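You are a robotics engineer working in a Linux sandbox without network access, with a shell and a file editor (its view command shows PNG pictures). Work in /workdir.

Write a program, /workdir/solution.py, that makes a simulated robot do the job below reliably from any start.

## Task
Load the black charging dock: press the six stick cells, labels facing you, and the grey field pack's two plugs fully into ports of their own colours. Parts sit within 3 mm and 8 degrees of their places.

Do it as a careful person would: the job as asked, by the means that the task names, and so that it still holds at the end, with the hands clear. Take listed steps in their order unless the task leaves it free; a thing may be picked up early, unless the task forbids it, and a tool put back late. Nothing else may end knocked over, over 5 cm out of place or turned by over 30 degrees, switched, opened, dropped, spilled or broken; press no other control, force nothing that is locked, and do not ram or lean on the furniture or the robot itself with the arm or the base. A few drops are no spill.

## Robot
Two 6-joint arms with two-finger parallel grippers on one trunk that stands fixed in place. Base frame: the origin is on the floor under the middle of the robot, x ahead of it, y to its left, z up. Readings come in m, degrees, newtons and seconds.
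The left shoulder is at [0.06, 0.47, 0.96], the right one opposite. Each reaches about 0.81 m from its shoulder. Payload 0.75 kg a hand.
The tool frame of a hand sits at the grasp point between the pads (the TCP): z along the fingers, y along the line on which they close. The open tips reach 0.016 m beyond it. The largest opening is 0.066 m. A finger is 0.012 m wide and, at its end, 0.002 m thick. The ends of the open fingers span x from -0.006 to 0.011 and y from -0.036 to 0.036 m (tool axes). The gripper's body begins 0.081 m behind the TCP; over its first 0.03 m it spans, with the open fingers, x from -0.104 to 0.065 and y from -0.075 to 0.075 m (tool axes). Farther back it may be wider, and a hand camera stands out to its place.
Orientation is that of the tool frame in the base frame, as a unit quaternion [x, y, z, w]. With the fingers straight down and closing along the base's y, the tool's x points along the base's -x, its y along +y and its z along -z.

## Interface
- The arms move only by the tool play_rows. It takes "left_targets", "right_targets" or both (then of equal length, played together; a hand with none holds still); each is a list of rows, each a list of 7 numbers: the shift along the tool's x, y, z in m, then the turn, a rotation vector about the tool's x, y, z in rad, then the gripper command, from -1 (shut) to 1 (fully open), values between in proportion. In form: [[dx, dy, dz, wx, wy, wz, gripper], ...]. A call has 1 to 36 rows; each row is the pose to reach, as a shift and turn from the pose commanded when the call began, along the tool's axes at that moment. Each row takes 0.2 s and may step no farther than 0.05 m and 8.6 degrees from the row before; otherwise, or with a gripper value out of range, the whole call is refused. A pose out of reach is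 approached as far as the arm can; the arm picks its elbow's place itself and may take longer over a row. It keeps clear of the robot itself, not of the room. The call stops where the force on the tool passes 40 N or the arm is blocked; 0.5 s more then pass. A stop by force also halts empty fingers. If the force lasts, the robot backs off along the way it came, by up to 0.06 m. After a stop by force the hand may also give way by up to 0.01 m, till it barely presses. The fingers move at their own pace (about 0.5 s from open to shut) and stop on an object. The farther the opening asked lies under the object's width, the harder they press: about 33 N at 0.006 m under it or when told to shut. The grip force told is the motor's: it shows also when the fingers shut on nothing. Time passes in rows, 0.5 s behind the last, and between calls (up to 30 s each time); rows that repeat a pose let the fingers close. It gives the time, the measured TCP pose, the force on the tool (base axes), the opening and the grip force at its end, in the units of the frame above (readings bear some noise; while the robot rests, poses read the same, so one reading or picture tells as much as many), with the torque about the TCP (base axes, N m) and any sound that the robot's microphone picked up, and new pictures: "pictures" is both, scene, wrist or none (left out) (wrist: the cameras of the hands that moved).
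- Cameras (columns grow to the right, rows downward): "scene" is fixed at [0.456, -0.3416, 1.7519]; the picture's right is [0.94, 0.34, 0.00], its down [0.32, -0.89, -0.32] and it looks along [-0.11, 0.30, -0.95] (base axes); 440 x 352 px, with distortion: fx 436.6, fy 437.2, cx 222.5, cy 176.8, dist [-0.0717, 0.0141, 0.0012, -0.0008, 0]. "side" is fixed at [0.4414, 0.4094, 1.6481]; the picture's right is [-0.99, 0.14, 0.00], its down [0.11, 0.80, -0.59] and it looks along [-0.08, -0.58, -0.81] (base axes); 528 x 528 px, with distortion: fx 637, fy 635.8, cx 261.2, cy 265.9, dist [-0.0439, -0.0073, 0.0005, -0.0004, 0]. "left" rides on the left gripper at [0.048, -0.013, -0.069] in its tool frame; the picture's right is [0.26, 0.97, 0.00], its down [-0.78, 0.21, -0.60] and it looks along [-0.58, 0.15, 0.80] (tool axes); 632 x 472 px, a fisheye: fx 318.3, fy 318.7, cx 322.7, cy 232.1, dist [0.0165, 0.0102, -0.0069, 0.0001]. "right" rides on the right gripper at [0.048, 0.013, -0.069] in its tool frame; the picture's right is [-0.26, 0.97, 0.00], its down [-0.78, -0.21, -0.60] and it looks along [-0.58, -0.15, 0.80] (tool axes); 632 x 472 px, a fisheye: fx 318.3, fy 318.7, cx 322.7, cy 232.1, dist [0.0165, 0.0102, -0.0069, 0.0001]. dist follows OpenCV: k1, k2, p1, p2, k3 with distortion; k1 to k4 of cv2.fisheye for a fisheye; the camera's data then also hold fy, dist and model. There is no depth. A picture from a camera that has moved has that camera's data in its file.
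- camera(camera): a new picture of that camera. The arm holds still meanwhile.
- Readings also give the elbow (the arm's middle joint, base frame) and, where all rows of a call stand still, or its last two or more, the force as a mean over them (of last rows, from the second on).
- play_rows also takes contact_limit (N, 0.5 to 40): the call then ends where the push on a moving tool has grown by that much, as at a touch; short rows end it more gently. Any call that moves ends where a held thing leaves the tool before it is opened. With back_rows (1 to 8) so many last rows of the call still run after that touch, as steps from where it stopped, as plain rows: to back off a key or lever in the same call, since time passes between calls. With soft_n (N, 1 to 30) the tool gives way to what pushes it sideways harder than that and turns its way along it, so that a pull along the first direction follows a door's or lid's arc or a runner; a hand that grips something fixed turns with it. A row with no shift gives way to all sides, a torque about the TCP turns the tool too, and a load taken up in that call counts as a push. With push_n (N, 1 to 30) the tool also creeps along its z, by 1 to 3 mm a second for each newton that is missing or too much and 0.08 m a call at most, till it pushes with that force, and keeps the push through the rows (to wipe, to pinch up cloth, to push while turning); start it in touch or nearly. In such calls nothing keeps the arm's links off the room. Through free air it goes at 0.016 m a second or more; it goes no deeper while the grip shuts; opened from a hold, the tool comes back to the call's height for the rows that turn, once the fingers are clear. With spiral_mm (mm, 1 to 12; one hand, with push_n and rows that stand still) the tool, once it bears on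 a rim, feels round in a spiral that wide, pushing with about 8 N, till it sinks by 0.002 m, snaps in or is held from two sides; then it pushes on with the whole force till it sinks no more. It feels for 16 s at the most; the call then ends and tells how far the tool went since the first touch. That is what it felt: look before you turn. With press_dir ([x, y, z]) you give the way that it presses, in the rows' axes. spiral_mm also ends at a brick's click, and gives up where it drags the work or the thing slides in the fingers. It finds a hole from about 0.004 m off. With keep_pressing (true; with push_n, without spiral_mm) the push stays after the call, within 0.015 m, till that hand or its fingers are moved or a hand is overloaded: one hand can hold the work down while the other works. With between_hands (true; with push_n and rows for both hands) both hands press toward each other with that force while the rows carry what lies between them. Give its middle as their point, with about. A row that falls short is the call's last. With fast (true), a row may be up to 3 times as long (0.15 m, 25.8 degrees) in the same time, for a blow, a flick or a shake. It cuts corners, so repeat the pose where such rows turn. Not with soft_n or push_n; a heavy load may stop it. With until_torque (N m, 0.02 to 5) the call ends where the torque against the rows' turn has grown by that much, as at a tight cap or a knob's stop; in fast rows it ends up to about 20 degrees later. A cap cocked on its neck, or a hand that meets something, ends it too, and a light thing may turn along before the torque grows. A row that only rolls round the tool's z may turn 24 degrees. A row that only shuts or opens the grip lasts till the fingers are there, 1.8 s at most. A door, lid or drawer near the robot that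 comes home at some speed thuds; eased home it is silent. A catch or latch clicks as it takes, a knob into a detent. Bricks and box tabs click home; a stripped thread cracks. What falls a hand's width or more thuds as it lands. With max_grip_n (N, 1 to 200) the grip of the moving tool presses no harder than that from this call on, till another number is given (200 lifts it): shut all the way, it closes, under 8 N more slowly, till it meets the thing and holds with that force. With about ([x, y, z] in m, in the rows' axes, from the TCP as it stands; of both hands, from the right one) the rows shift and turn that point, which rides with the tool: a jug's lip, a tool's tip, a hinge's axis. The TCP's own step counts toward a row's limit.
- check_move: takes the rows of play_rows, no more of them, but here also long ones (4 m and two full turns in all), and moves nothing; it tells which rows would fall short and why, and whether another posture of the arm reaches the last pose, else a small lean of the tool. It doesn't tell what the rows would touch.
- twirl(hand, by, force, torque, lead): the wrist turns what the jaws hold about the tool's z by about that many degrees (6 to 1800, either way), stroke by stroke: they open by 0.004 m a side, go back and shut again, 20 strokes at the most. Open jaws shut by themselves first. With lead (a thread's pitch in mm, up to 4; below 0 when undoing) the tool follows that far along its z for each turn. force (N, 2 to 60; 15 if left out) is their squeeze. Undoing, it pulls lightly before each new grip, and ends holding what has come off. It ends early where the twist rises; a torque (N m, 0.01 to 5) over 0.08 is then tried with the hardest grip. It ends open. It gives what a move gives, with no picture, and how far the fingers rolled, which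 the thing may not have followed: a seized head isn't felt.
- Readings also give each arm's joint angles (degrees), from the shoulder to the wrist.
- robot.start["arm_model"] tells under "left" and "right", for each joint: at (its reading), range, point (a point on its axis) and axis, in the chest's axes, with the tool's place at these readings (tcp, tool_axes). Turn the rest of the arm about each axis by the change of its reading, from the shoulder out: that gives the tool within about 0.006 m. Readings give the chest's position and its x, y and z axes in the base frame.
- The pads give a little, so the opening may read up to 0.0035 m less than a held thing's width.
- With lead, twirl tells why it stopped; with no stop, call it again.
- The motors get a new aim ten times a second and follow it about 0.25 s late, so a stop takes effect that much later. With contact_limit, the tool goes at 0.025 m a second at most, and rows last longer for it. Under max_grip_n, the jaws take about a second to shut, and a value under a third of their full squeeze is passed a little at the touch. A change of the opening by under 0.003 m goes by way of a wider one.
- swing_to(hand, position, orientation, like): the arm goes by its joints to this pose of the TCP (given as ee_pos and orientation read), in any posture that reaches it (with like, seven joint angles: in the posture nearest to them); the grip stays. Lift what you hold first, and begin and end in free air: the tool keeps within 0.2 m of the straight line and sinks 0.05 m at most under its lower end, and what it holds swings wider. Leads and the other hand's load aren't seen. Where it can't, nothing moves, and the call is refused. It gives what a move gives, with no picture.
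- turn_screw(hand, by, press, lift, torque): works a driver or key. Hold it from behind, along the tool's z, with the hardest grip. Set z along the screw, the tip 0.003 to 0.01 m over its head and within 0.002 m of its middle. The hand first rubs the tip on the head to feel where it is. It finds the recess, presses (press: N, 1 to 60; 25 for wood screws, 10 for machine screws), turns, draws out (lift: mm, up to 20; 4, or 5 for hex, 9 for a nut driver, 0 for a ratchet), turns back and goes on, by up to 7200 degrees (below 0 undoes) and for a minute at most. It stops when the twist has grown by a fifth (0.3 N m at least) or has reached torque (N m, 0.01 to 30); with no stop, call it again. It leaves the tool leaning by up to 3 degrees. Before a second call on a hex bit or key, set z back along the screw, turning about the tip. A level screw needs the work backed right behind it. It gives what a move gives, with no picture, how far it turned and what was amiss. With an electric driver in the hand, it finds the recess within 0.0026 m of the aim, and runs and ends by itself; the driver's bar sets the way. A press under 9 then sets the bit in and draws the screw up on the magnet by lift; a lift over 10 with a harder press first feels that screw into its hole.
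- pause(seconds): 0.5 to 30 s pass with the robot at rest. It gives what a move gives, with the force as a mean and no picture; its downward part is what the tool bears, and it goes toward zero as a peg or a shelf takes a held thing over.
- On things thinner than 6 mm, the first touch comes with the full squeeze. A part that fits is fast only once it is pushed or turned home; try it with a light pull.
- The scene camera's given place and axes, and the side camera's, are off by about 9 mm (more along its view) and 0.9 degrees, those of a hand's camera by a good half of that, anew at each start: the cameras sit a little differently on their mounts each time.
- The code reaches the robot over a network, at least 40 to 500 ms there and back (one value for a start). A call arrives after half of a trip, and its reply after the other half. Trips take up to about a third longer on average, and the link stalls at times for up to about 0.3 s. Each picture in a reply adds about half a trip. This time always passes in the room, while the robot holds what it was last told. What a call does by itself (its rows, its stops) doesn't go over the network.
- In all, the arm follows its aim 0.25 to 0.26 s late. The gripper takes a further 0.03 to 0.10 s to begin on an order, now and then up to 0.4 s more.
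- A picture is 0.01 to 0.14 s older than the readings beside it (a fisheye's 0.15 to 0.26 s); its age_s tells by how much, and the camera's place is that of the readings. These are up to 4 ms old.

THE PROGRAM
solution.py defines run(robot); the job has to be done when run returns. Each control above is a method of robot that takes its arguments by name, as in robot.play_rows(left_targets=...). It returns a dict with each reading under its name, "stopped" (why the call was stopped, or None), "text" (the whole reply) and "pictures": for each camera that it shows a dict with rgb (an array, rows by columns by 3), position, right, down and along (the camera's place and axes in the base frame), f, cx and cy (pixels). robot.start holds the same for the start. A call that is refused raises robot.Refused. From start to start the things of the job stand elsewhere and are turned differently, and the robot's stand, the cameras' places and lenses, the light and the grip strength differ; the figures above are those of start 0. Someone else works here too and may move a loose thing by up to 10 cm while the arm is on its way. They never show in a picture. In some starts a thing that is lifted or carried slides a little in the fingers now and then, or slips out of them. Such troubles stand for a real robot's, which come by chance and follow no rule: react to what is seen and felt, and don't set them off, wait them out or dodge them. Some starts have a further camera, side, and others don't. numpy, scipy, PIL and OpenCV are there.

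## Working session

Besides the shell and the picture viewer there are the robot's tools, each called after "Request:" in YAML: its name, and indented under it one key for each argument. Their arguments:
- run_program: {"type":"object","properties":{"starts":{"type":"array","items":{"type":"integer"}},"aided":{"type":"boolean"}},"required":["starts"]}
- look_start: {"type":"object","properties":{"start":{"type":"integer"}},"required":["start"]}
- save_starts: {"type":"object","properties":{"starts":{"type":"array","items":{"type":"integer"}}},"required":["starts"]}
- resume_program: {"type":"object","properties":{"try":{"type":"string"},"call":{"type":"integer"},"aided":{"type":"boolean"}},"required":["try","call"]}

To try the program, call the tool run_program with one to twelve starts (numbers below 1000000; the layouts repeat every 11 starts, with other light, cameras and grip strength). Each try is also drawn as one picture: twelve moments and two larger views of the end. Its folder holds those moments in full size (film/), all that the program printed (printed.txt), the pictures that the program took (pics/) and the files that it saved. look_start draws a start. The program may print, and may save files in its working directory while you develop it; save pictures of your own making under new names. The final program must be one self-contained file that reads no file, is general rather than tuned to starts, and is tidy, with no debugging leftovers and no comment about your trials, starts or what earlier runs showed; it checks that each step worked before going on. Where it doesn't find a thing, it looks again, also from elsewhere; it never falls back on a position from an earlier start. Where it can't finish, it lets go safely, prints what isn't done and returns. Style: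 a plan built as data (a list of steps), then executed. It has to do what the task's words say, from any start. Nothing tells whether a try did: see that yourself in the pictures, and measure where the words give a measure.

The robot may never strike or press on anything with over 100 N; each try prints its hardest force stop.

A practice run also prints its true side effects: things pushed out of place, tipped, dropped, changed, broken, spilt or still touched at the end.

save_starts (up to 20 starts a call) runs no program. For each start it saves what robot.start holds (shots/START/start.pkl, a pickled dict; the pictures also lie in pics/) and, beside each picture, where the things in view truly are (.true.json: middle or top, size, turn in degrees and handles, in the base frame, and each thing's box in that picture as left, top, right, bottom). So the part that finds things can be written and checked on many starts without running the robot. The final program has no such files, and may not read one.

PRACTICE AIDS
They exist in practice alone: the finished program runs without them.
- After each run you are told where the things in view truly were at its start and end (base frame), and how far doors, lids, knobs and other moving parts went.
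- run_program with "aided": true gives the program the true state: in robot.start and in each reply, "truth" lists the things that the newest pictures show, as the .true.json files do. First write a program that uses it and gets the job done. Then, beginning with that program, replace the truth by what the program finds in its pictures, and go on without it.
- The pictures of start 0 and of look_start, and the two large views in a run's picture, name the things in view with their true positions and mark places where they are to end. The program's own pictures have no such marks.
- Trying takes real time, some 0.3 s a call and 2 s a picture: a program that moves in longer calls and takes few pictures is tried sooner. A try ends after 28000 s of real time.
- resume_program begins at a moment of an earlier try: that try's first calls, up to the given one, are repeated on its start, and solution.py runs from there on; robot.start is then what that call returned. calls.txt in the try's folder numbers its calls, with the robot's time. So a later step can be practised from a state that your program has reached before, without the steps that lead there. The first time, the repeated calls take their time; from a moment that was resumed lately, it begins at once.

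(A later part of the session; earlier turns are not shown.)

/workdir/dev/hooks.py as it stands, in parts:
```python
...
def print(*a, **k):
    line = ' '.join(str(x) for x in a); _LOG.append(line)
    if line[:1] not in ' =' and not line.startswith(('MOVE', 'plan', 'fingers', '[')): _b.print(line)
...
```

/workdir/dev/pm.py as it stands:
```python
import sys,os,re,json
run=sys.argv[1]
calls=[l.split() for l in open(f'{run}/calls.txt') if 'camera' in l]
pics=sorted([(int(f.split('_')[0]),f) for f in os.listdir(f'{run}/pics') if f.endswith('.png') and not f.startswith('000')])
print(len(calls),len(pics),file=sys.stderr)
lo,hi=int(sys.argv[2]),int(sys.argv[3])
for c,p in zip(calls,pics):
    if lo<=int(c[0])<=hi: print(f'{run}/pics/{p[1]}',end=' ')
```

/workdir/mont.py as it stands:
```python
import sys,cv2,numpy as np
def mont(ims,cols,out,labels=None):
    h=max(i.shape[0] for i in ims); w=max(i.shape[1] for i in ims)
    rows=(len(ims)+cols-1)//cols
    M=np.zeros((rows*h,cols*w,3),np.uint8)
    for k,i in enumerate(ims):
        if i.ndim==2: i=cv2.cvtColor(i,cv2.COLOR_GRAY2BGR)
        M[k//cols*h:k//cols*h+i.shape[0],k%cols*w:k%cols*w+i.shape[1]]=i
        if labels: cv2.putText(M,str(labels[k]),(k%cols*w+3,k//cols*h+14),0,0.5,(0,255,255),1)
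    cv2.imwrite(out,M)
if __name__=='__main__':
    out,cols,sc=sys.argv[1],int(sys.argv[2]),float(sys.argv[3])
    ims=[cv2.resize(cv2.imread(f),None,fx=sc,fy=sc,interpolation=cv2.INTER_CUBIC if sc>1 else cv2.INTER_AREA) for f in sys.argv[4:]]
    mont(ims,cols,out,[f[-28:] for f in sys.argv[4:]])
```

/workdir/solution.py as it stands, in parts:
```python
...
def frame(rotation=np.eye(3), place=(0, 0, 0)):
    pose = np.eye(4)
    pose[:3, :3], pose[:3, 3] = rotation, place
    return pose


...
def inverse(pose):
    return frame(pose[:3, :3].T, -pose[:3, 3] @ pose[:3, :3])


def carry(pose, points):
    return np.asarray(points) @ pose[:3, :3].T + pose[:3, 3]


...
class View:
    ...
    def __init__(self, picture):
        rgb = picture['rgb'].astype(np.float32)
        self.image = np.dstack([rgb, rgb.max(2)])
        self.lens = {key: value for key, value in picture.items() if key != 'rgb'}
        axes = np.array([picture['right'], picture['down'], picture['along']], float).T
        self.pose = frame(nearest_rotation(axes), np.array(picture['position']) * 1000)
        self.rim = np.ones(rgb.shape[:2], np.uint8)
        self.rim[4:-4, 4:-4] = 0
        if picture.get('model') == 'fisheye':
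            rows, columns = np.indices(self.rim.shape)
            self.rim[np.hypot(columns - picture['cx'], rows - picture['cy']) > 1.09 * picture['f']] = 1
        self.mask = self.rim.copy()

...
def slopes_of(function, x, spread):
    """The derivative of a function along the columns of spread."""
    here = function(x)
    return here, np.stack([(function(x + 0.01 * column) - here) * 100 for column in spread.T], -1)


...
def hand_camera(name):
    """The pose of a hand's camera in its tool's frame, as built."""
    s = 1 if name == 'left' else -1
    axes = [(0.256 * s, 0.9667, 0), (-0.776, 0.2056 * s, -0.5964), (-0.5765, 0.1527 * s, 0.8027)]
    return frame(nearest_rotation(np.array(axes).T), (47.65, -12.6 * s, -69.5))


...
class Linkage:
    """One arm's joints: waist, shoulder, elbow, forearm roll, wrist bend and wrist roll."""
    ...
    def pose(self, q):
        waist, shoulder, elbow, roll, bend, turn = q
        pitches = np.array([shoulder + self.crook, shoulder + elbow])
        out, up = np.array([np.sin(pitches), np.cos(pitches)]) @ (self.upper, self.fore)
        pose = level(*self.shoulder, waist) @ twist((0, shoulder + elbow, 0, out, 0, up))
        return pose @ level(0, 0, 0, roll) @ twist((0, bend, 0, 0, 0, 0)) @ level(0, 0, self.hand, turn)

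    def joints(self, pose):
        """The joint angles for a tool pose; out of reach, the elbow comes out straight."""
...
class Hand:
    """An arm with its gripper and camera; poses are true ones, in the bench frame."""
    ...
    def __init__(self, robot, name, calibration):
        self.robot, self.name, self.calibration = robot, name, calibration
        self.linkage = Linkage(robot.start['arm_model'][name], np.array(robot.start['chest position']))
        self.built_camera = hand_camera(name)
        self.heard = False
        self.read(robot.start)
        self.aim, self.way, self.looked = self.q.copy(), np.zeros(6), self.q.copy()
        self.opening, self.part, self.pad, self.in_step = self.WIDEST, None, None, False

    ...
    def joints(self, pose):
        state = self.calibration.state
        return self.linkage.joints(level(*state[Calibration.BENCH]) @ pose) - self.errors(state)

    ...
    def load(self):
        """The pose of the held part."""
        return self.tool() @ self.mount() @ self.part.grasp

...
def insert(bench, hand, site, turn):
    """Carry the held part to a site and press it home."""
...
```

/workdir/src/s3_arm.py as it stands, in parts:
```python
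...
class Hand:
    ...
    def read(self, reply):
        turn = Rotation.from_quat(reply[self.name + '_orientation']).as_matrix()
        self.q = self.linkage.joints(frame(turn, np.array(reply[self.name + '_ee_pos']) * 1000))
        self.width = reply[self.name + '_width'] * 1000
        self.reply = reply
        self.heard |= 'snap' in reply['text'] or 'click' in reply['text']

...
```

View /workdir/v/a.png

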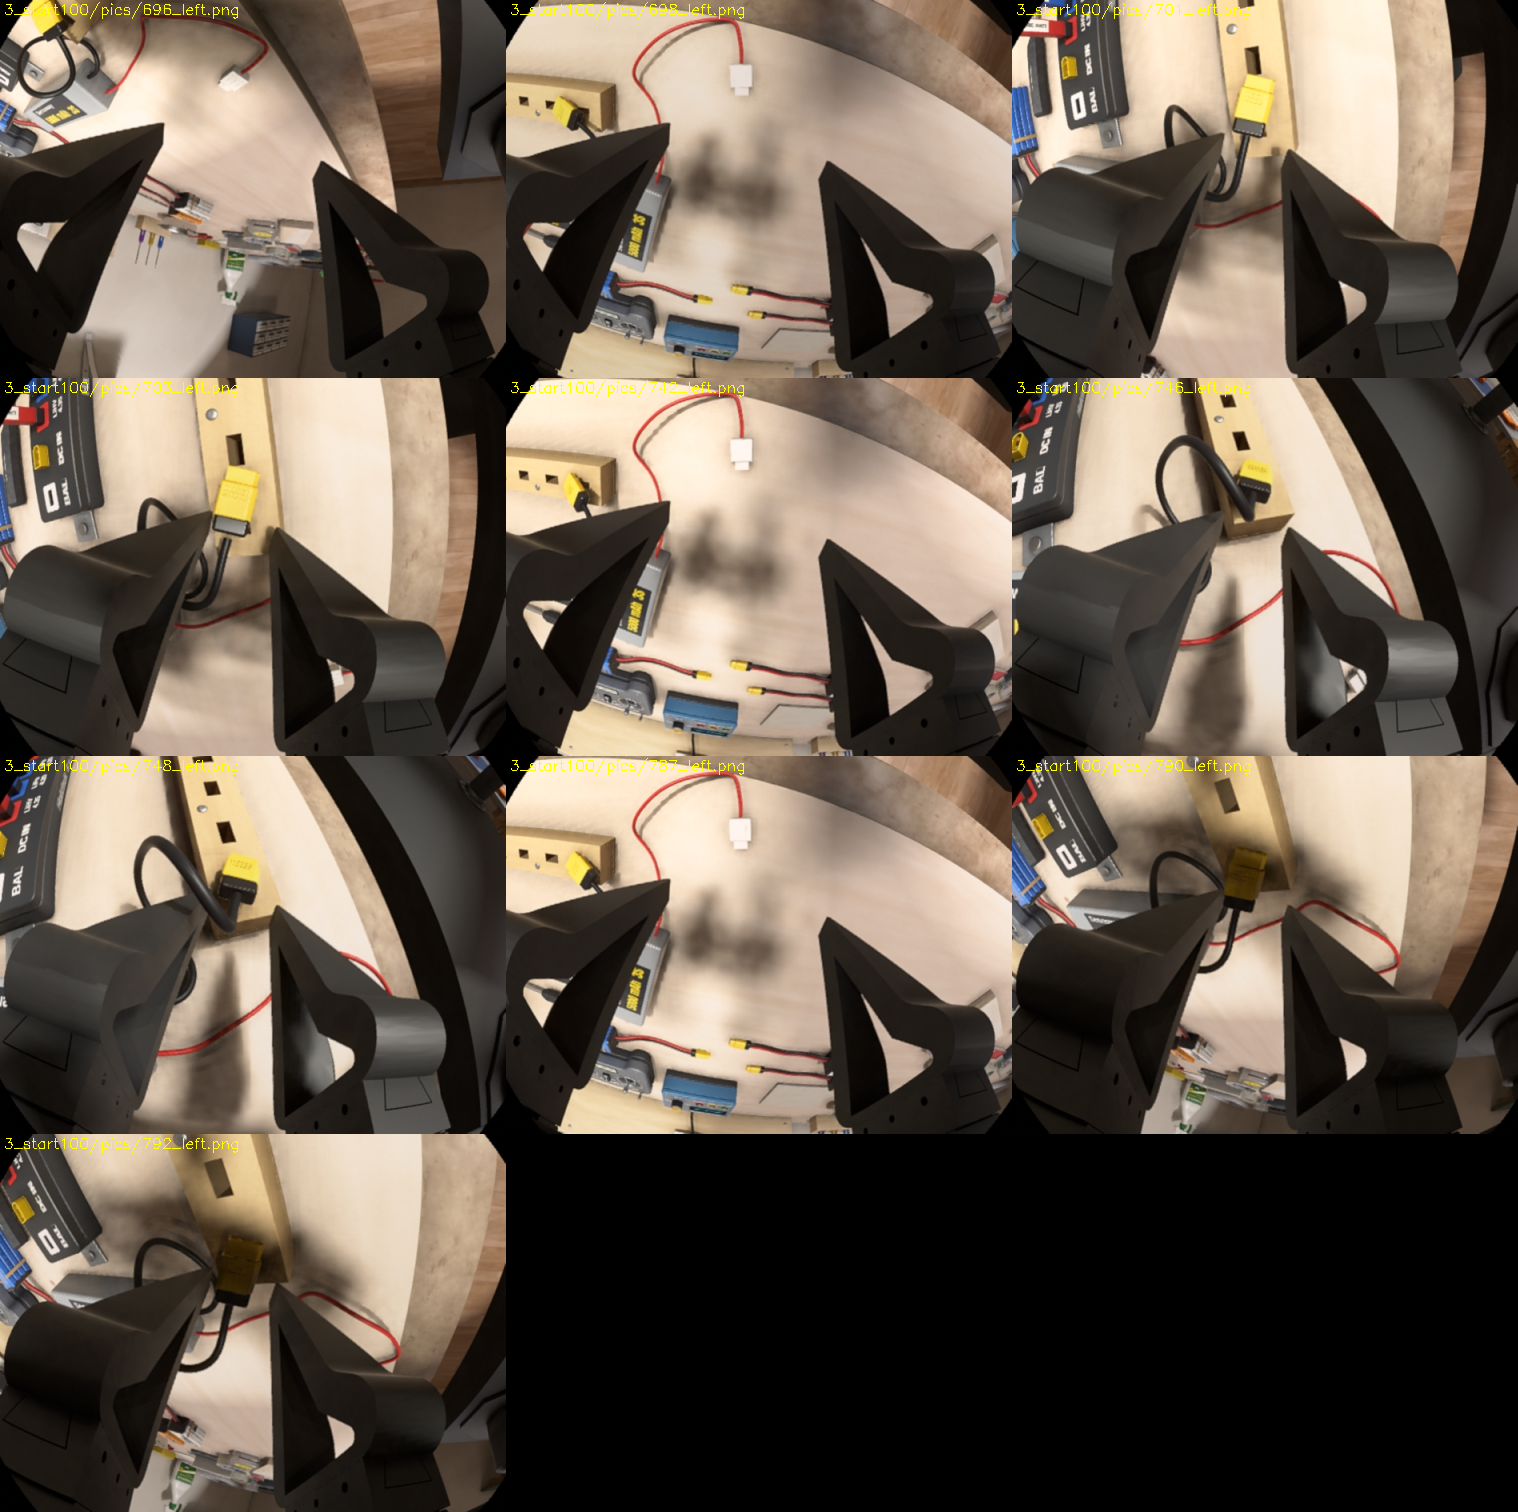

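```bash
cd /workdir; cat runs/023_start100/pics/703_left.json; cat dev/lib.py | head -30; cat > /tmp/c1.py <<'E'
import sys,json,pickle,numpy as np
sys.path.insert(0,'/workdir')
import solution as S
st=pickle.load(open('/workdir/shots/1/start.pkl','rb'))
L=S.Linkage(st['arm_model']['left'],np.array(st['chest position']))
cam=S.hand_camera('left')
import subprocess
for c in (650,693,736,787,829,870,912,1195,1238,1281,1323,1365):
    f=subprocess.run(['python3','dev/pm.py','runs/023_start100',str(c-2),str(c+2)],capture_output=True,text=True).stdout.split()[-1]
    d=json.load(open(f.replace('.png','.json')))
    P=S.frame(np.array([d['right'],d['down'],d['along']]).T,np.array(d['position'])*1000)
    T=P@S.inverse(cam)
    q=L.joints(T)
    _,sl=S.slopes_of(lambda q:S.carry(L.pose(q),(3.2,0,8)),q,np.eye(6))
    print(c,f[-14:],np.degrees(q).round(0),T[:3,2].round(2),T[:3,3].round(0),np.linalg.svd(sl[:,[1,3,4]])[1].round(0))
E
python3 /tmp/c1.py
```

```text
{"position": [0.3728, 0.1792, 1.0017], "right": [-0.984, 0.1459, -0.1027], "down": [0.1058, 0.9407, 0.3222], "along": [0.1437, 0.3062, -0.9411], "f": 318.3, "cx": 322.7, "cy": 232.1, "fy": 318.7, "dist": [0.0165, 0.0102, -0.0069, 0.0001], "model": "fisheye", "age_s": 0.242}import sys,glob,pickle,json,os
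sys.path.insert(0,'/workdir')
from mont import mont
def _src(upto=99):
    return [f for f in sorted(glob.glob('/workdir/src/s*.py'))]
for _f in _src(): exec(compile(open(_f).read(),_f,'exec'))
DEV=dict(views=[]);np.set_printoptions(precision=2,suppress=True,linewidth=200)
def bgr(v): return np.ascontiguousarray(np.clip(v.image[...,2::-1],0,255).astype(np.uint8))
def overlay(view,items,sc=1,crop=None,gamma=1.0,mask=False):
    im=bgr(view)
    if gamma!=1: im=(255*(im/255.)**gamma).astype(np.uint8)
    x0,y0,x1,y1=crop or (0,0,im.shape[1],im.shape[0])
    if mask: cv2.drawContours(im,cv2.findContours(view.mask,cv2.RETR_LIST,1)[0],-1,(255,0,255),1)
    im=cv2.getRectSubPix(im,(x1-x0,y1-y0),((x0+x1-1)/2,(y0+y1-1)/2))
    im=cv2.resize(im,None,fx=sc,fy=sc,interpolation=cv2.INTER_CUBIC)
    for k,(edges,pose) in enumerate(items):
        _,px,_=view.visible(edges,pose)
        for p in px: cv2.circle(im,tuple(np.round((p-(x0,y0)+.5)*sc-.5).astype(int)),1 if sc>1.5 else 0,((0,255,0),(255,0,255),(0,255,255))[k%3],-1)
    return im
def around(view,P,r):
    c=view.pixels(P); return (int(c[0]-r),int(c[1]-r),int(c[0]+r),int(c[1]+r))
650 s/703_left.png [-33.   9. 108. -18.  52. -89.] [ 0.05 -0.32 -0.95] [385. 204. 921.] [430. 199. 153.]
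693 s/748_left.png [-13.  28.  97. -57.  83. -52.] [-0.4  -0.76 -0.51] [408. 217. 924.] [436. 207.  98.]
736 s/792_left.png [ -46.   15.   99.   17.   65. -114.] [ 0.2   0.17 -0.96] [387. 212. 918.] [422. 207. 179.]
787 s/845_left.png [-20.  30.  85. -30.  94. 138.] [-0.58 -0.32 -0.75] [389. 241. 909.] [412. 208. 160.]
829 s/888_left.png [-14.  30.  93. -44.  91. 133.] [-0.57 -0.57 -0.6 ] [387. 244. 913.] [409. 208. 126.]
870 s/930_left.png [-34.  15. 101.  -3.  69. -69.] [-0.1   0.01 -1.  ] [378. 248. 904.] [392. 207. 194.]
912 s/973_left.png [-27.   2. 125. -28.  35.  48.] [ 0.19 -0.4  -0.9 ] [375. 248. 897.] [402. 190. 104.]
1195 /1262_left.png [-21.  28.  91. -35.  90. 166.] [-0.58 -0.39 -0.71] [368. 231. 909.] [403. 208. 151.]
1238 /1306_left.png [-12.  14. 119. -60.  66. 115.] [-0.18 -0.77 -0.61] [365. 240. 912.] [386. 204. 108.]
1281 /1349_left.png [-10.  15. 121. -65.  68. 121.] [-0.17 -0.82 -0.54] [365. 243. 911.] [386. 203.  97.]
1323 /1392_left.png [-22.  12. 111. -36.  65.  91.] [-0.24 -0.48 -0.85] [358. 237. 909.] [383. 207. 154.]
1365 /1435_left.png [ -30.   13.  106.  -17.   68. -108.] [-0.21 -0.2  -0.96] [356. 239. 905.] [382. 207. 180.]
```

```bash
cd /workdir; P=runs/023_start100/pics; python3 mont.py v/a.png 3 0.8 $P/{845,888,930,973,1262,1306,1349,1392,1435}_left.png
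```

```text
(no output)
```

View /workdir/v/a.png

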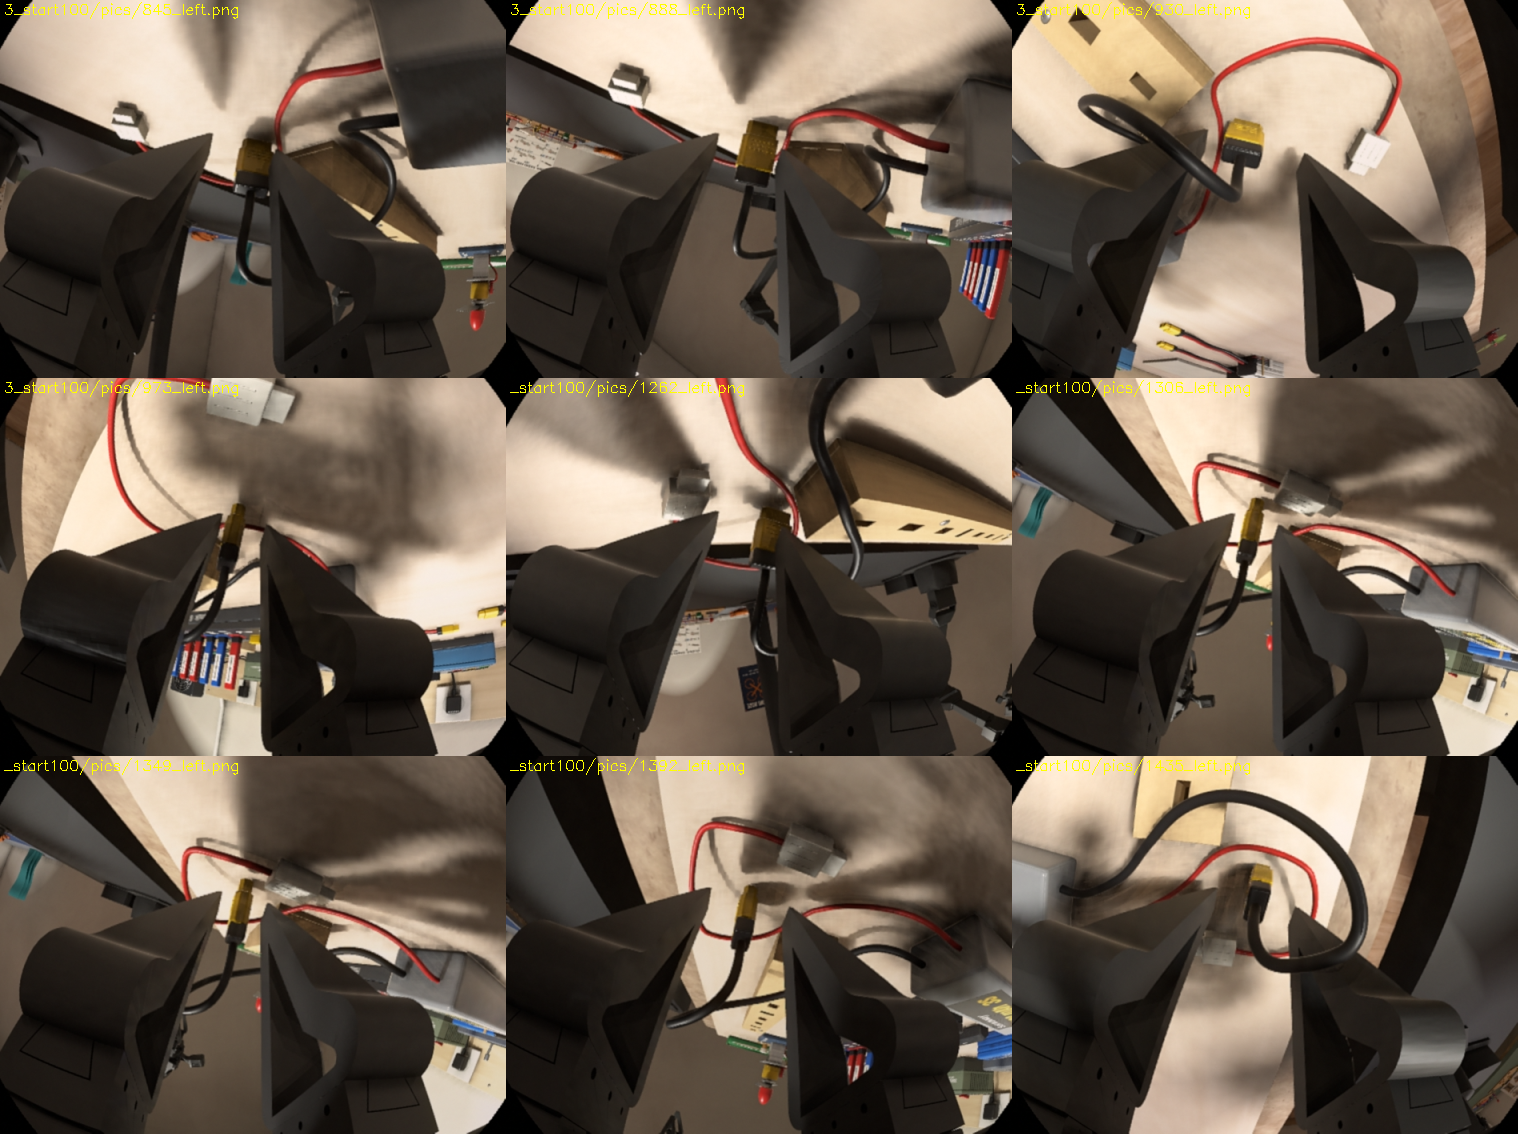

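```bash
cd /workdir; grep -n swing runs/023_start10*/calls.txt; grep -n "def travel" -A42 src/s4_bench.py; cat dev/hooks.py | head -70
```

```text
runs/023_start100/calls.txt:3:3 3.5 s swing_to
runs/023_start100/calls.txt:8:8 16.8 s swing_to
runs/023_start101/calls.txt:3:3 4.0 s swing_to
runs/023_start101/calls.txt:8:8 16.9 s swing_to
runs/023_start102/calls.txt:3:3 4.2 s swing_to
runs/023_start102/calls.txt:7:7 13.5 s swing_to
runs/023_start103/calls.txt:3:3 3.8 s swing_to
runs/023_start103/calls.txt:7:7 14.4 s swing_to
runs/023_start104/calls.txt:3:3 3.8 s swing_to
runs/023_start104/calls.txt:7:7 12.9 s swing_to
runs/023_start105/calls.txt:3:3 4.1 s swing_to
runs/023_start105/calls.txt:8:8 22.0 s swing_to
194:    def travel(self, hand, pose):
195-        """Lift by the shoulder as far as needed, move over and come down to a pose."""
196-        if self.busy not in (None, hand):
197-            self.park(self.busy)
198-        self.busy, goal = hand, hand.joints(pose)
199-        first, *between, last = self.route(hand, (hand.q, goal))
200-        if not hand.in_step:
201-            hand.go([hand.raised(first, 110 if hand.part in self.plugs else 170)])
202-            hand.swing(hand.q - hand.SAG)
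203-        above = hand.raised(last, pose[2, 3] + 8)
204-        if not hand.go([first, first, *between, above, above, goal]):
205-            raise Setback(f'the {hand.name} arm was stopped: {hand.reply["stopped"]}')
206-
207-    def park(self, hand):
208-        side = np.sign(hand.linkage.shoulder[1])
209-        rest = shift(*hand.linkage.shoulder + (215, -50 * side, 190)) @ tilted(0, 0)
210-        rest = inverse(level(*self.calibration.state[Calibration.BENCH])) @ rest
211-        if np.linalg.norm((rest - hand.tool())[:3, 3]) > 50:
212-            self.travel(hand, rest)
213-        self.busy = None
214-
215-    def look(self, hand):
216-        """Take a picture with a hand's camera, follow its load and lock on to the bench."""
217-        view = hand.picture()
218-        hand.cover_fingers(view)
219-        view.holds = bool(hand.part) and self.follow_load(hand, view)
220-        view.locked = self.lock(hand, view)
221-        return view
222-
223-    def follow_load(self, hand, view):
224-        """Find how the held part lies in the fingers; it may have slid or swung between them."""
225-        part, pinch = hand.part, inverse(hand.mount()) @ shift(*hand.pad)
226-        grasp = hand.squared(part.grasp)
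227-        others = [other.box.grown(1.5).moved(other.pose) for other in self.standing()]
228-        target = Target(view, self.unhidden(view, part.edges, hand.load(), others),
229-                        lambda x: pinch @ twist(x) @ inverse(pinch) @ grasp)
230-        result = track([target], np.zeros(6), np.diag([0.015, 0.035, 0.015, 0.9, 0.4, 0.9]), count=2)
231-        if agreement(result) < 0.62:
232-            slid = max((track([target], np.array([0, swing, 0, 0, 0, 0]), np.diag([0.03, 0.15, 0.03, 4, 0.6, 4]))
233-                        for swing in np.radians([0, -20, 20, -40, 40])), key=lambda found: found.hits[0])
234-            result = slid if slid.hits[0] > 1.25 * result.hits[0] + 3 and agreement(slid) > 0.55 else result
235-        view.load = (part.edges, target.place(result.state), result, view.mask.copy())  # DEV
236-        found = agreement(result) > (0.4 if part in self.cells else 0.22) and hand.holds()


# ================= development hooks (not part of the final program)
import pickle, time as _time
np.set_printoptions(precision=2, suppress=True, linewidth=200)
DEV = dict(views=[], moves=[], n=0, tag='')
import builtins as _b
_LOG = []
def print(*a, **k):
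    line = ' '.join(str(x) for x in a); _LOG.append(line)
    if line[:1] not in ' =' and not line.startswith(('MOVE', 'plan', 'fingers', '[')): _b.print(line)
def _pack(view):
    return dict(png=cv2.imencode('.png', view.image[..., :3].astype(np.uint8))[1], lens=view.lens, pose=view.pose.copy(),
                mask=cv2.imencode('.png', view.mask)[1], q=getattr(view, 'q', None))
_lock = Bench.lock
def _lock_hook(self, hand, view):
    ok = _lock(self, hand, view)
    r = view.result
    e = dict(_pack(view), tag=DEV['tag'], hand=hand.name, ok=ok, call=getattr(view, 'call', -1), width=hand.width, mount=hand.mount(), state=self.calibration.state.copy(),
             items=[(t.edges.astype(np.float32), t.place(r.state)) for t in view.targets], aim=hand.aim.copy(), rack=self.rack())
    s = ''
    if hasattr(view, 'load'):
        e['load'] = view.load[0].astype(np.float32), view.load[1]
        s = f' load {view.load[2].hits}/{view.load[2].sought} {np.degrees(view.load[2].state[:3])}{view.load[2].state[3:]} at {untwist(view.pose @ view.load[1])[3:]}'
    print(f'  [v{len(DEV["views"])} c{e["call"]}] {hand.name} lock {ok} {r.hits.sum()}/{r.sought.sum()} {np.degrees(r.state[:3])}{r.state[3:6]}' + s)
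    DEV['views'].append(e)
    return ok
Bench.lock = _lock_hook
_picture = Hand.picture
def _picture_hook(self):
    v = _picture(self); v.call = DEV['n']; return v
Hand.picture = _picture_hook
_play = Hand.play
def _play_hook(self, aims, pace=28.0, **o):
    q0, a0 = self.q.copy(), self.aim.copy()
    ok = _play(self, aims, pace, **o)
    DEV['moves'].append(dict(hand=self.name, q0=q0, aim0=a0, q=self.q.copy(), aim=self.aim.copy(), way=self.way.copy(), tag=DEV['tag'], ok=ok, n=DEV['n'], in_step=self.in_step))
    return ok
Hand.play = _play_hook
class _Robot:
    def __init__(s, robot): s._r = robot
    def __getattr__(s, k):
        a = getattr(s._r, k)
        if not callable(a) or k == 'Refused': return a
        def call(**kw):
            DEV['n'] += 1
            r = a(**kw)
            if r.get('time_s', 0) > DEV.get('cap', 3300): raise RuntimeError('dev time cap')
            extra = [l for l in r['text'].split('\n') if not l.startswith(('time_s', 'left', 'right', 'chest', 'taken', 'truth', 'pictures', 'stops so far'))] if k != 'camera' else []
            if r.get('stopped') or extra: print(f'  !! c{DEV["n"]} {k}', r.get('stopped'), [x[:200] for x in extra])
            if r.get('truth'): DEV['truth'] = r['truth']; DEV.setdefault('truths', []).append((DEV['n'], r['truth']))
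            return r
        return call
_run = run
def run(robot):
    t = _time.process_time()
    try:
        _run(_Robot(robot))
    finally:
        print('calls', DEV['n'], 'views', len(DEV['views']), 'cpu', round(_time.process_time() - t), 'MB', __import__('resource').getrusage(0).ru_maxrss // 1024)
        pickle.dump(DEV, open('log.pkl', 'wb')); open('dev.txt', 'w').write('\n'.join(_LOG) + '\n')
_CK = []
def checkpoint(bench, move):
    import io
    mine = {id(v): k for k, v in globals().items() if isinstance(v, type) and v.__module__ == Bench.__module__}
    class P(pickle.Pickler):
        def persistent_id(self, o):
            if isinstance(o, _Robot): return 'robot'
            if isinstance(o, View): return 'none'
            if isinstance(o, np.ndarray) and o.size > 100000: return 'none'
```

```bash
cd /workdir; cat > /tmp/c2.py <<'E'
import sys,glob,pickle,numpy as np
sys.path.insert(0,'/workdir')
import solution as S
np.set_printoptions(precision=1,suppress=True,linewidth=200)
st=pickle.load(open('/workdir/shots/1/start.pkl','rb'))
class U(pickle.Unpickler):
    def find_class(s,m,n):
        try: return super().find_class(m,n)
        except Exception: return getattr(S,n)
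for f in sorted(glob.glob('runs/01[6-9]*/log.pkl')+glob.glob('runs/02*/log.pkl')):
    try: D=U(open(f,'rb')).load()
    except Exception as e: print(f,e); continue
    M=[m for m in D['moves'] if m['in_step'] and np.abs(m['aim']-m['aim0']).max()>0.15]
    lag=np.degrees([m['q']-m['aim']-S.Hand.SAG+m['way']*S.Hand.DRAG for m in M])
    print(f[5:18],len(M),'median',np.median(lag,0),'p95',np.percentile(abs(lag),95,0),'max',abs(lag).max(0), 'last20',np.median(lag[-20:],0))
E
python3 /tmp/c2.py; grep -h '!!' runs/0{17,18,19,21}*/dev.txt | sed 's/c[0-9]* //' | sed 's/[0-9.]\+/N/g' | sort | uniq -c | sort -rn | head -20
```

```text
016_start33/l 134 median [-0.   0.  -0.  -0.2 -0.1 -0. ] p95 [0.2 0.6 0.7 0.6 0.6 0.5] max [0.4 1.4 2.  0.8 1.1 1. ] last20 [-0.   0.1 -0.  -0.1 -0.1 -0.2]
016_start34/l 133 median [-0.1 -0.  -0.1 -0.2 -0.1 -0.1] p95 [0.3 0.7 0.6 0.5 0.5 0.6] max [0.5 1.6 1.  0.7 1.  0.8] last20 [-0.2  0.  -0.1 -0.2 -0.  -0.2]
016_start36/l 150 median [-0.  -0.   0.2 -0.3 -0.2 -0.1] p95 [0.3 0.6 0.8 0.6 0.6 0.6] max [0.6 1.  2.1 0.7 1.3 0.9] last20 [ 0.  -0.   0.2 -0.1 -0.3 -0.2]
016_start39/l 83 median [-0.  -0.2  0.2 -0.3 -0.2 -0. ] p95 [0.3 0.7 0.7 0.6 0.6 0.6] max [0.4 0.8 1.  0.7 0.7 0.8] last20 [-0.  -0.1  0.2 -0.2 -0.3 -0. ]
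016_start40/l 94 median [ 0.  -0.2  0.  -0.3 -0.   0.1] p95 [0.3 0.9 1.3 1.  0.6 0.7] max [1.5 1.2 3.2 1.6 1.5 1.2] last20 [ 0.1 -0.7 -0.8 -0.8  0.4  0.3]
016_start42/l 167 median [-0.   0.1 -0.  -0.2 -0.1 -0. ] p95 [0.3 0.7 0.9 0.6 0.6 0.5] max [0.7 1.1 1.8 0.9 1.  0.8] last20 [-0.   0.2 -0.1 -0.2 -0.2 -0.1]
017_start46/l 80 median [ 0.  -0.   0.  -0.2 -0.1  0. ] p95 [0.2 0.5 0.5 0.7 0.5 0.6] max [0.3 0.8 0.8 0.8 0.7 0.9] last20 [ 0.1 -0.  -0.1 -0.4 -0.2  0. ]
017_start47/l 147 median [ 0.   0.1 -0.1 -0.3 -0.1  0. ] p95 [0.4 0.6 0.8 0.6 0.6 0.5] max [0.8 0.9 1.8 0.9 1.  0.8] last20 [ 0.   0.1 -0.1 -0.2 -0.1  0.1]
017_start49/l 130 median [-0.  -0.1 -0.1 -0.2 -0.1 -0.1] p95 [0.4 0.5 0.6 0.6 0.4 0.6] max [0.7 1.1 1.3 1.6 0.8 1.6] last20 [-0.  -0.1 -0.1 -0.1 -0.1 -0.2]
017_start52/l 113 median [ 0.  -0.1 -0.  -0.3 -0.1  0.1] p95 [0.4 0.6 0.6 0.6 0.5 0.5] max [0.5 0.8 1.4 0.8 0.7 0.6] last20 [ 0.1 -0.  -0.1 -0.2  0.   0.1]
017_start53/l 125 median [ 0.   0.   0.1 -0.2 -0.2  0. ] p95 [0.2 0.5 0.7 0.5 0.6 0.6] max [0.3 0.9 1.8 0.7 0.9 0.8] last20 [ 0.  -0.  -0.  -0.2 -0.1  0.1]
017_start54/l 120 median [ 0.   0.   0.  -0.3 -0.1  0.1] p95 [0.3 0.6 0.5 0.6 0.4 0.5] max [0.3 0.7 1.  0.8 0.5 0.6] last20 [ 0.   0.  -0.1 -0.2 -0.   0.1]
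018_start55/l 123 median [ 0.  -0.   0.1 -0.3 -0.1  0.1] p95 [0.3 0.7 1.  0.6 0.6 0.6] max [0.5 1.1 2.1 1.  1.  1. ] last20 [ 0.   0.1 -0.  -0.3  0.1  0.1]
018_start56/l 90 median [-0.  -0.1  0.  -0.3 -0.1 -0. ] p95 [0.2 0.5 0.6 0.7 0.4 0.4] max [0.3 0.9 0.9 0.8 0.6 0.6] last20 [-0.  -0.   0.  -0.4 -0.1 -0. ]
018_start58/l 191 median [ 0.   0.  -0.1 -0.3  0.   0. ] p95 [0.2 0.6 0.7 0.7 0.5 0.4] max [0.3 0.9 1.3 1.1 0.8 0.6] last20 [ 0.   0.1 -0.4 -0.2  0.2  0. ]
018_start59/l 105 median [-0.   0.   0.  -0.2 -0.1 -0.1] p95 [0.2 0.5 0.5 0.6 0.5 0.5] max [0.2 0.8 0.9 0.7 0.7 1. ] last20 [ 0.   0.  -0.2 -0.2 -0.   0.1]
018_start61/l 72 median [-0.  -0.1 -0.  -0.3 -0.1 -0. ] p95 [0.3 0.8 0.6 0.7 0.4 0.5] max [0.7 1.  1.1 0.7 0.9 0.7] last20 [ 0.  -0.1 -0.  -0.3  0.  -0. ]
018_start62/l 82 median [-0.  -0.1  0.2 -0.2 -0.2 -0. ] p95 [0.3 0.5 0.6 0.7 0.6 0.6] max [0.5 0.9 0.9 0.8 0.7 1. ] last20 [-0.1 -0.1  0.2 -0.3  0.  -0.2]
019_start65/l 238 median [-0.1 -0.2  0.2 -0.2 -0.1 -0. ] p95 [0.3 0.7 1.2 0.7 0.6 0.6] max [0.7 1.1 2.7 1.  1.6 1.2] last20 [-0.1 -0.3  0.4 -0.3 -0.2 -0.1]
019_start66/l 226 median [-0.1 -0.   0.1 -0.2 -0.1 -0.1] p95 [0.3 0.5 0.6 0.6 0.5 0.5] max [0.6 1.7 1.9 0.7 0.8 0.9] last20 [-0.1  0.1 -0.2 -0.2 -0.1 -0. ]
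019_start69/l 105 median [ 0.   0.1 -0.1 -0.2  0.   0.1] p95 [0.3 0.8 1.1 0.6 0.7 0.5] max [0.7 1.4 1.8 0.7 1.  0.7] last20 [-0.   0.1 -0.1 -0.1  0.  -0. ]
019_start70/l 88 median [ 0.   0.   0.1 -0.3 -0.1 -0. ] p95 [0.3 0.5 0.8 0.6 0.5 0.6] max [0.7 0.9 2.2 0.7 1.1 0.9] last20 [ 0.   0.   0.  -0.2 -0.  -0.1]
019_start77/l 123 median [-0.1 -0.   0.  -0.2 -0.1 -0.1] p95 [0.4 0.6 0.7 0.6 0.5 0.5] max [0.7 0.9 1.2 0.8 0.9 0.9] last20 [-0.1  0.1 -0.1 -0.2  0.  -0.1]
019_start80/l 197 median [-0.  -0.   0.  -0.2 -0.   0. ] p95 [0.2 0.5 0.6 0.6 0.4 0.4] max [0.3 0.7 1.  0.9 0.8 0.7] last20 [-0.  -0.   0.2 -0.1 -0.1  0. ]
020_start70/l 4 median [-0.1 -0.3  0.1 -0.1 -0.1  0. ] p95 [0.3 0.7 0.2 0.4 0.2 0.6] max [0.4 0.7 0.2 0.4 0.2 0.6] last20 [-0.1 -0.3  0.1 -0.1 -0.1  0. ]
021_start86/l 120 median [ 0.  -0.  -0.  -0.2 -0.1  0. ] p95 [0.2 0.6 0.8 0.6 0.6 0.5] max [0.4 0.9 1.5 0.7 0.9 0.6] last20 [ 0.   0.  -0.1 -0.3 -0.1  0. ]
021_start87/l 89 median [ 0.  -0.  -0.  -0.2 -0.1  0. ] p95 [0.2 0.6 0.8 0.6 0.6 0.5] max [0.5 1.  1.7 0.8 1.  0.8] last20 [ 0.   0.1 -0.1 -0.3 -0.1  0.1]
021_start88/l 220 median [ 0.  -0.   0.  -0.3 -0.1  0. ] p95 [0.3 0.6 0.9 0.7 0.6 0.5] max [0.5 0.8 1.8 0.9 1.  0.8] last20 [ 0.1  0.2 -0.2 -0.2  0.   0.1]
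021_start91/l 227 median [ 0.   0.  -0.  -0.3 -0.   0. ] p95 [0.4 0.7 1.  0.6 0.5 0.5] max [0.7 1.4 2.2 0.9 1.5 1.1] last20 [ 0.1  0.1 -0.  -0.4 -0.1  0.1]
021_start98/l 89 median [-0.   0.   0.  -0.2 -0.1 -0. ] p95 [0.4 0.7 0.9 0.6 0.5 0.6] max [0.5 1.3 2.  0.7 1.3 0.8] last20 [-0.1  0.2 -0.1 -0.2 -0.2 -0. ]
021_start99/l 170 median [-0.  -0.1  0.1 -0.2 -0.2 -0. ] p95 [0.3 0.5 0.7 0.6 0.6 0.5] max [0.4 1.2 1.1 0.9 1.1 0.7] last20 [ 0.  -0.2  0.4 -0.2 -0.3 -0.1]
022_start88/l 19 median [ 0.  -0.2  0.2 -0.2 -0.2  0.1] p95 [0.2 0.6 1.3 0.6 0.8 0.4] max [0.3 0.7 1.3 0.7 0.8 0.5] last20 [ 0.  -0.2  0.2 -0.2 -0.2  0.1]
    184   !! play_rows None ['heard: snap']
      1   !! play_rows stopped in row N (right hand): the force on the tool passed its limit at N N (the readings are from after the stop); the commanded pose is now the measured one ['stopped in row N (right hand): the force on the tool passed its limit at N N (the readings are from after the stop); the commanded pose is now the measured one']
      1   !! play_rows stopped in row N (left hand): the force on the tool passed its limit at N N (the readings are from after the stop); the commanded pose is now the measured one ['stopped in row N (left hand): the force on the tool passed its limit at N N (the readings are from after the stop); the commanded pose is now the measured one']
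```

```bash
cd /workdir; cat > /tmp/c3.py <<'E'
exec(open('/tmp/c2.py').read().split('for f in')[0])
L={h:S.Linkage(st['arm_model'][h],np.array(st['chest position'])) for h in ('left','right')}
allr=[]
for f in sorted(glob.glob('runs/01[6-9]*/log.pkl')+glob.glob('runs/02*/log.pkl')):
    D=U(open(f,'rb')).load()
    M=[m for m in D['moves'] if m['in_step'] and np.abs(m['aim']-m['aim0']).max()>0.15]
    r=np.array([np.linalg.norm((L[m['hand']].pose(m['q'])-L[m['hand']].pose(m['aim']+S.Hand.SAG-m['way']*S.Hand.DRAG))[:3,3]) for m in M])
    allr+=list(r)
    print(f[5:16],np.percentile(r,[50,90,99,100]),(r>10).sum())
    if 'start40' in f:
        for m,x in list(zip(M,r))[-32:]:
            print('   ',m['n'],m['hand'],m['tag'],round(x,1),np.degrees(m['q']),np.degrees(m['q']-m['aim']-S.Hand.SAG+m['way']*S.Hand.DRAG))
E
python3 /tmp/c3.py; grep -h -E "soft width|    width" runs/021_start8[68]/dev.txt runs/022*/dev.txt | head -40; diff <(grep -A12 "def shut" old/src_023/s3_arm.py) <(grep -A12 "def shut" runs/021_start88/solution.py)
```

```text
016_start33 [2.3 3.9 5.8 8.5] 0
016_start34 [ 2.4  4.1  6.7 12.5] 1
016_start36 [2.5 4.4 6.2 6.7] 0
016_start39 [2.1 3.5 4.3 4.7] 0
016_start40 [ 2.4 11.  13.1 13.9] 12
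    370 left the wide spare slot 1.0 [-54.7  11.9  86.6   0.1  79.6 -53.1] [ 0.1 -0.2  0.4 -0.1 -0.2  0. ]
    372 left the yellow port 1.8 [-76.4   7.7 109.1  47.3  57.5 -98.2] [-0.   0.  -0.2 -0.7  0.  -0.1]
    384 left the yellow port 2.9 [-59.7  28.2  89.7  65.3  48.  -97.3] [ 0.   0.3 -0.1 -0.4 -0.1 -0.3]
    408 left the yellow port 2.9 [ -66.1   22.1   95.9   63.4   52.8 -101.4] [-0.  -0.1 -0.4 -0.6 -0.   0.2]
    412 left the yellow port 1.0 [-38.2  16.   74.   -8.8  66.7  25.1] [ 0.1 -0.   0.1 -0.2 -0.3 -0. ]
    414 left the yellow port 2.2 [-58.4  12.6  83.2  29.6  66.  -63.9] [-0.1 -0.1  0.2 -0.4 -0.1 -0.3]
    417 left the yellow port 1.6 [-40.1  23.6  81.5 -30.9  84.5 114.4] [ 0.1  0.1 -0.1  0.  -0.2  0.2]
    420 left the yellow port 1.5 [-54.1  -8.8 124.5  -4.4  28.9   8.7] [ 0.1 -0.3  0.1 -0.5 -0.2  0.4]
    423 left the yellow port 0.9 [ -76.7   17.    91.7   31.    81.8 -114. ] [ 0.2 -0.1  0.  -0.7 -0.4  0.1]
    425 left the yellow port 2.5 [-54.5  12.   86.    0.   79.7 -52.9] [ 0.2 -0.2 -0.2 -0.2 -0.1  0.1]
    427 left the white port 2.7 [-60.9  17.6  85.6   2.1  75.4  43.5] [-0.2 -0.   0.1 -0.2 -0.3 -0.2]
    444 left the white port 2.3 [-28.8  26.6  87.6 -49.5  51.   89.1] [ 0.2  0.1  0.1 -0.2 -0.1  0.4]
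    474 left the white port 11.2 [-22.8  20.8  90.1 -50.5  57.2  90.3] [ 0.3 -0.6 -0.5 -1.2  0.2  0.2]
    478 left the white port 11.9 [-54.3   7.4 101.6  39.4  39.1 -61.2] [-0.1 -1.  -0.8 -1.6  0.5  0.8]
    480 left the white port 9.8 [-62.2  22.   80.5  44.   69.2 -88.5] [ 0.1 -0.7 -0.9 -1.   0.4  0.2]
    482 left the white port 10.6 [-38.   15.2  73.5  -9.5  67.3  25.1] [ 0.3 -0.7 -0.6 -0.8  0.5  0.1]
    484 left the white port 11.5 [-58.2  11.6  82.7  29.1  66.2 -63.3] [ 0.1 -1.2 -0.5 -0.9  0.2  0.3]
    486 left the white port 10.6 [-28.7  22.8  77.8 -31.2  60.5  68.4] [ 0.2 -0.8 -0.3 -0.8  0.3  0. ]
    488 left the white port 11.9 [-38.8  11.5  94.3  -5.8  38.4  10.9] [-0.  -0.7 -0.8 -0.6  0.5 -0.2]
    491 left the white port 9.9 [-58.3  40.8  44.4  32.2  98.1 -97.5] [ 0.2 -0.3 -1.6 -0.7  0.6  0.4]
    493 left the white port 9.1 [-39.7  44.8  27.3  -0.4 105.1 -53.1] [ 0.3  0.8 -3.2 -0.7  1.5  0.1]
    496 left the white port 8.9 [-31.2  22.8  74.9 -23.7  62.1  57.7] [ 0.4 -0.6 -0.4 -0.9  0.5  0.5]
    498 left the white port 11.2 [-48.8  15.9  84.8  19.9  55.1 -45.3] [-0.  -1.  -0.5 -0.8  0.4 -0.4]
    500 left the white port 9.2 [-63.7  20.9  86.3  48.4  67.2 -94.2] [ 0.  -0.6 -1.  -0.8  0.3  0.2]
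    502 left the white port 9.6 [ -64.4   40.4   53.2   44.3   94.9 -101.6] [ 0.  -0.2 -1.7 -0.5  0.6  0.4]
    504 left the white port 13.0 [-53.8   7.3 102.   39.8  38.9 -61.2] [ 0.3 -1.2 -0.7 -1.3  0.3  0.7]
    506 left the white port 11.4 [-62.2  21.9  80.7  44.1  69.1 -88.6] [-0.  -1.  -0.8 -0.9  0.3  0.2]
    508 left the white port 13.9 [-64.1  32.9  63.8  37.3  55.2 -61. ] [ 0.  -0.6 -1.5 -1.   0.9  0.7]
    510 left the white port 13.0 [-67.4  43.6  44.9  40.3  73.  -71.1] [-0.  -0.5 -1.6 -0.7  0.7  0.3]
    512 left the white port 11.5 [-59.8  19.9  85.6  40.1  45.6 -63.8] [ 0.2 -0.8 -0.8 -0.9  0.4  0.6]
    514 left the white port 9.7 [-66.4  38.1  55.4  42.9  78.7 -84.9] [-0.2 -0.3 -1.3 -0.6  0.5  0.2]
    517 left the white port 6.1 [-12.8 -24.   95.6  -0.9 105.4 -10.7] [ 1.5 -0.9 -0.3 -1.3  0.1  0.8]
016_start42 [2.6 4.1 6.4 7.5] 0
017_start46 [2.  3.3 4.7 5.3] 0
017_start47 [2.3 3.9 6.4 9.5] 0
017_start49 [2.3 3.6 5.1 5.2] 0
017_start52 [2.  3.4 5.2 6.7] 0
017_start53 [1.9 4.1 5.5 5.7] 0
017_start54 [2.2 3.9 5.5 5.8] 0
018_start55 [2.4 4.2 5.4 6. ] 0
018_start56 [2.5 3.6 4.6 4.6] 0
018_start58 [2.3 3.6 5.4 5.9] 0
018_start59 [1.9 4.  5.  5.9] 0
018_start61 [2.1 4.2 6.2 6.4] 0
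018_start62 [2.  3.6 5.3 5.4] 0
019_start65 [2.7 4.  5.1 5.4] 0
019_start66 [2.1 3.7 5.5 8.4] 0
019_start69 [2.6 4.9 6.3 6.5] 0
019_start70 [2.2 3.9 6.7 9.7] 0
019_start77 [2.4 4.1 5.3 7.1] 0
019_start80 [2.3 4.2 5.9 7.1] 0
020_start70 [3.1 4.  4.2 4.2] 0
021_start86 [2.1 3.9 6.9 7.5] 0
021_start87 [2.3 3.8 5.2 5.7] 0
021_start88 [1.9 3.4 5.6 7. ] 0
021_start91 [ 2.7  4.8  6.9 11.7] 1
021_start98 [2.5 4.  5.4 6.5] 0
021_start99 [ 2.1  4.3  8.4 11.2] 1
022_start88 [2.1 3.5 5.3 5.5] 0
    soft width 11.5 6.1 165.9
    width 11.1 24.4 167.1
    soft width 11.700000000000001 4.0 220.1
    width 10.9 23.7 221.2
    soft width 6.2 19.5 275.9
    width 6.2 19.9 277.0
    soft width 6.1000000000000005 19.6 374.1
    width 6.1000000000000005 19.5 375.3
    soft width 11.6 3.8 432.2
    width 11.1 24.4 433.4
    soft width 11.5 8.8 491.7
    width 11.1 23.7 492.9
    soft width 11.9 3.7 543.1
    width 11.2 23.1 544.3
    soft width 15.4 6.6 862.5
    width 15.0 23.5 863.6
    soft width 15.2 5.9 1018.8
    width 14.8 24.1 1019.9
    soft width 0.5 22.8 1200.6
    width 0.5 23.1 1201.8
    soft width 7.1000000000000005 17.2 1353.0
    width 7.1000000000000005 17.1 1354.2
    soft width 15.2 4.7 1585.3
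    width 14.3 21.7 1586.5
    soft width 14.4 6.3 1704.5
    width 14.200000000000001 22.4 1705.7
    soft width 11.6 6.7 173.5
    width 11.1 23.8 174.7
    soft width 11.700000000000001 4.2 230.4
    width 10.8 23.8 231.7
    soft width 6.3 19.6 288.4
    width 6.3 20.3 289.7
    soft width 6.2 19.2 338.1
    width 6.2 19.4 339.4
    soft width 11.5 9.5 397.4
    width 10.7 23.8 398.6
    soft width 11.700000000000001 4.4 459.3
    width 11.1 23.1 460.5
    soft width 11.799999999999999 3.9 511.5
    width 11.299999999999999 23.9 512.8
1,4c1,4
<     def shut(self, width):
<         """Close the fingers gently to nearly a width, and squeeze if nothing else has come between them."""
<         self.opening = width + 2
<         self.play([self.aim] * 4, max_grip_n=6)
---
>     def shut(self):
>         """Close the fingers gently, and squeeze only once they have met something."""
>         self.opening = 0
>         self.play([self.aim] * 7, max_grip_n=6)
6,8c6
<         if self.width < width + 7:
<             self.opening = 0
<             self.play([self.aim] * 4, max_grip_n=200)
---
>         self.play([self.aim] * 3, max_grip_n=200)
13a12,13
>     def load(self):
>         """The pose of the held part."""
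```

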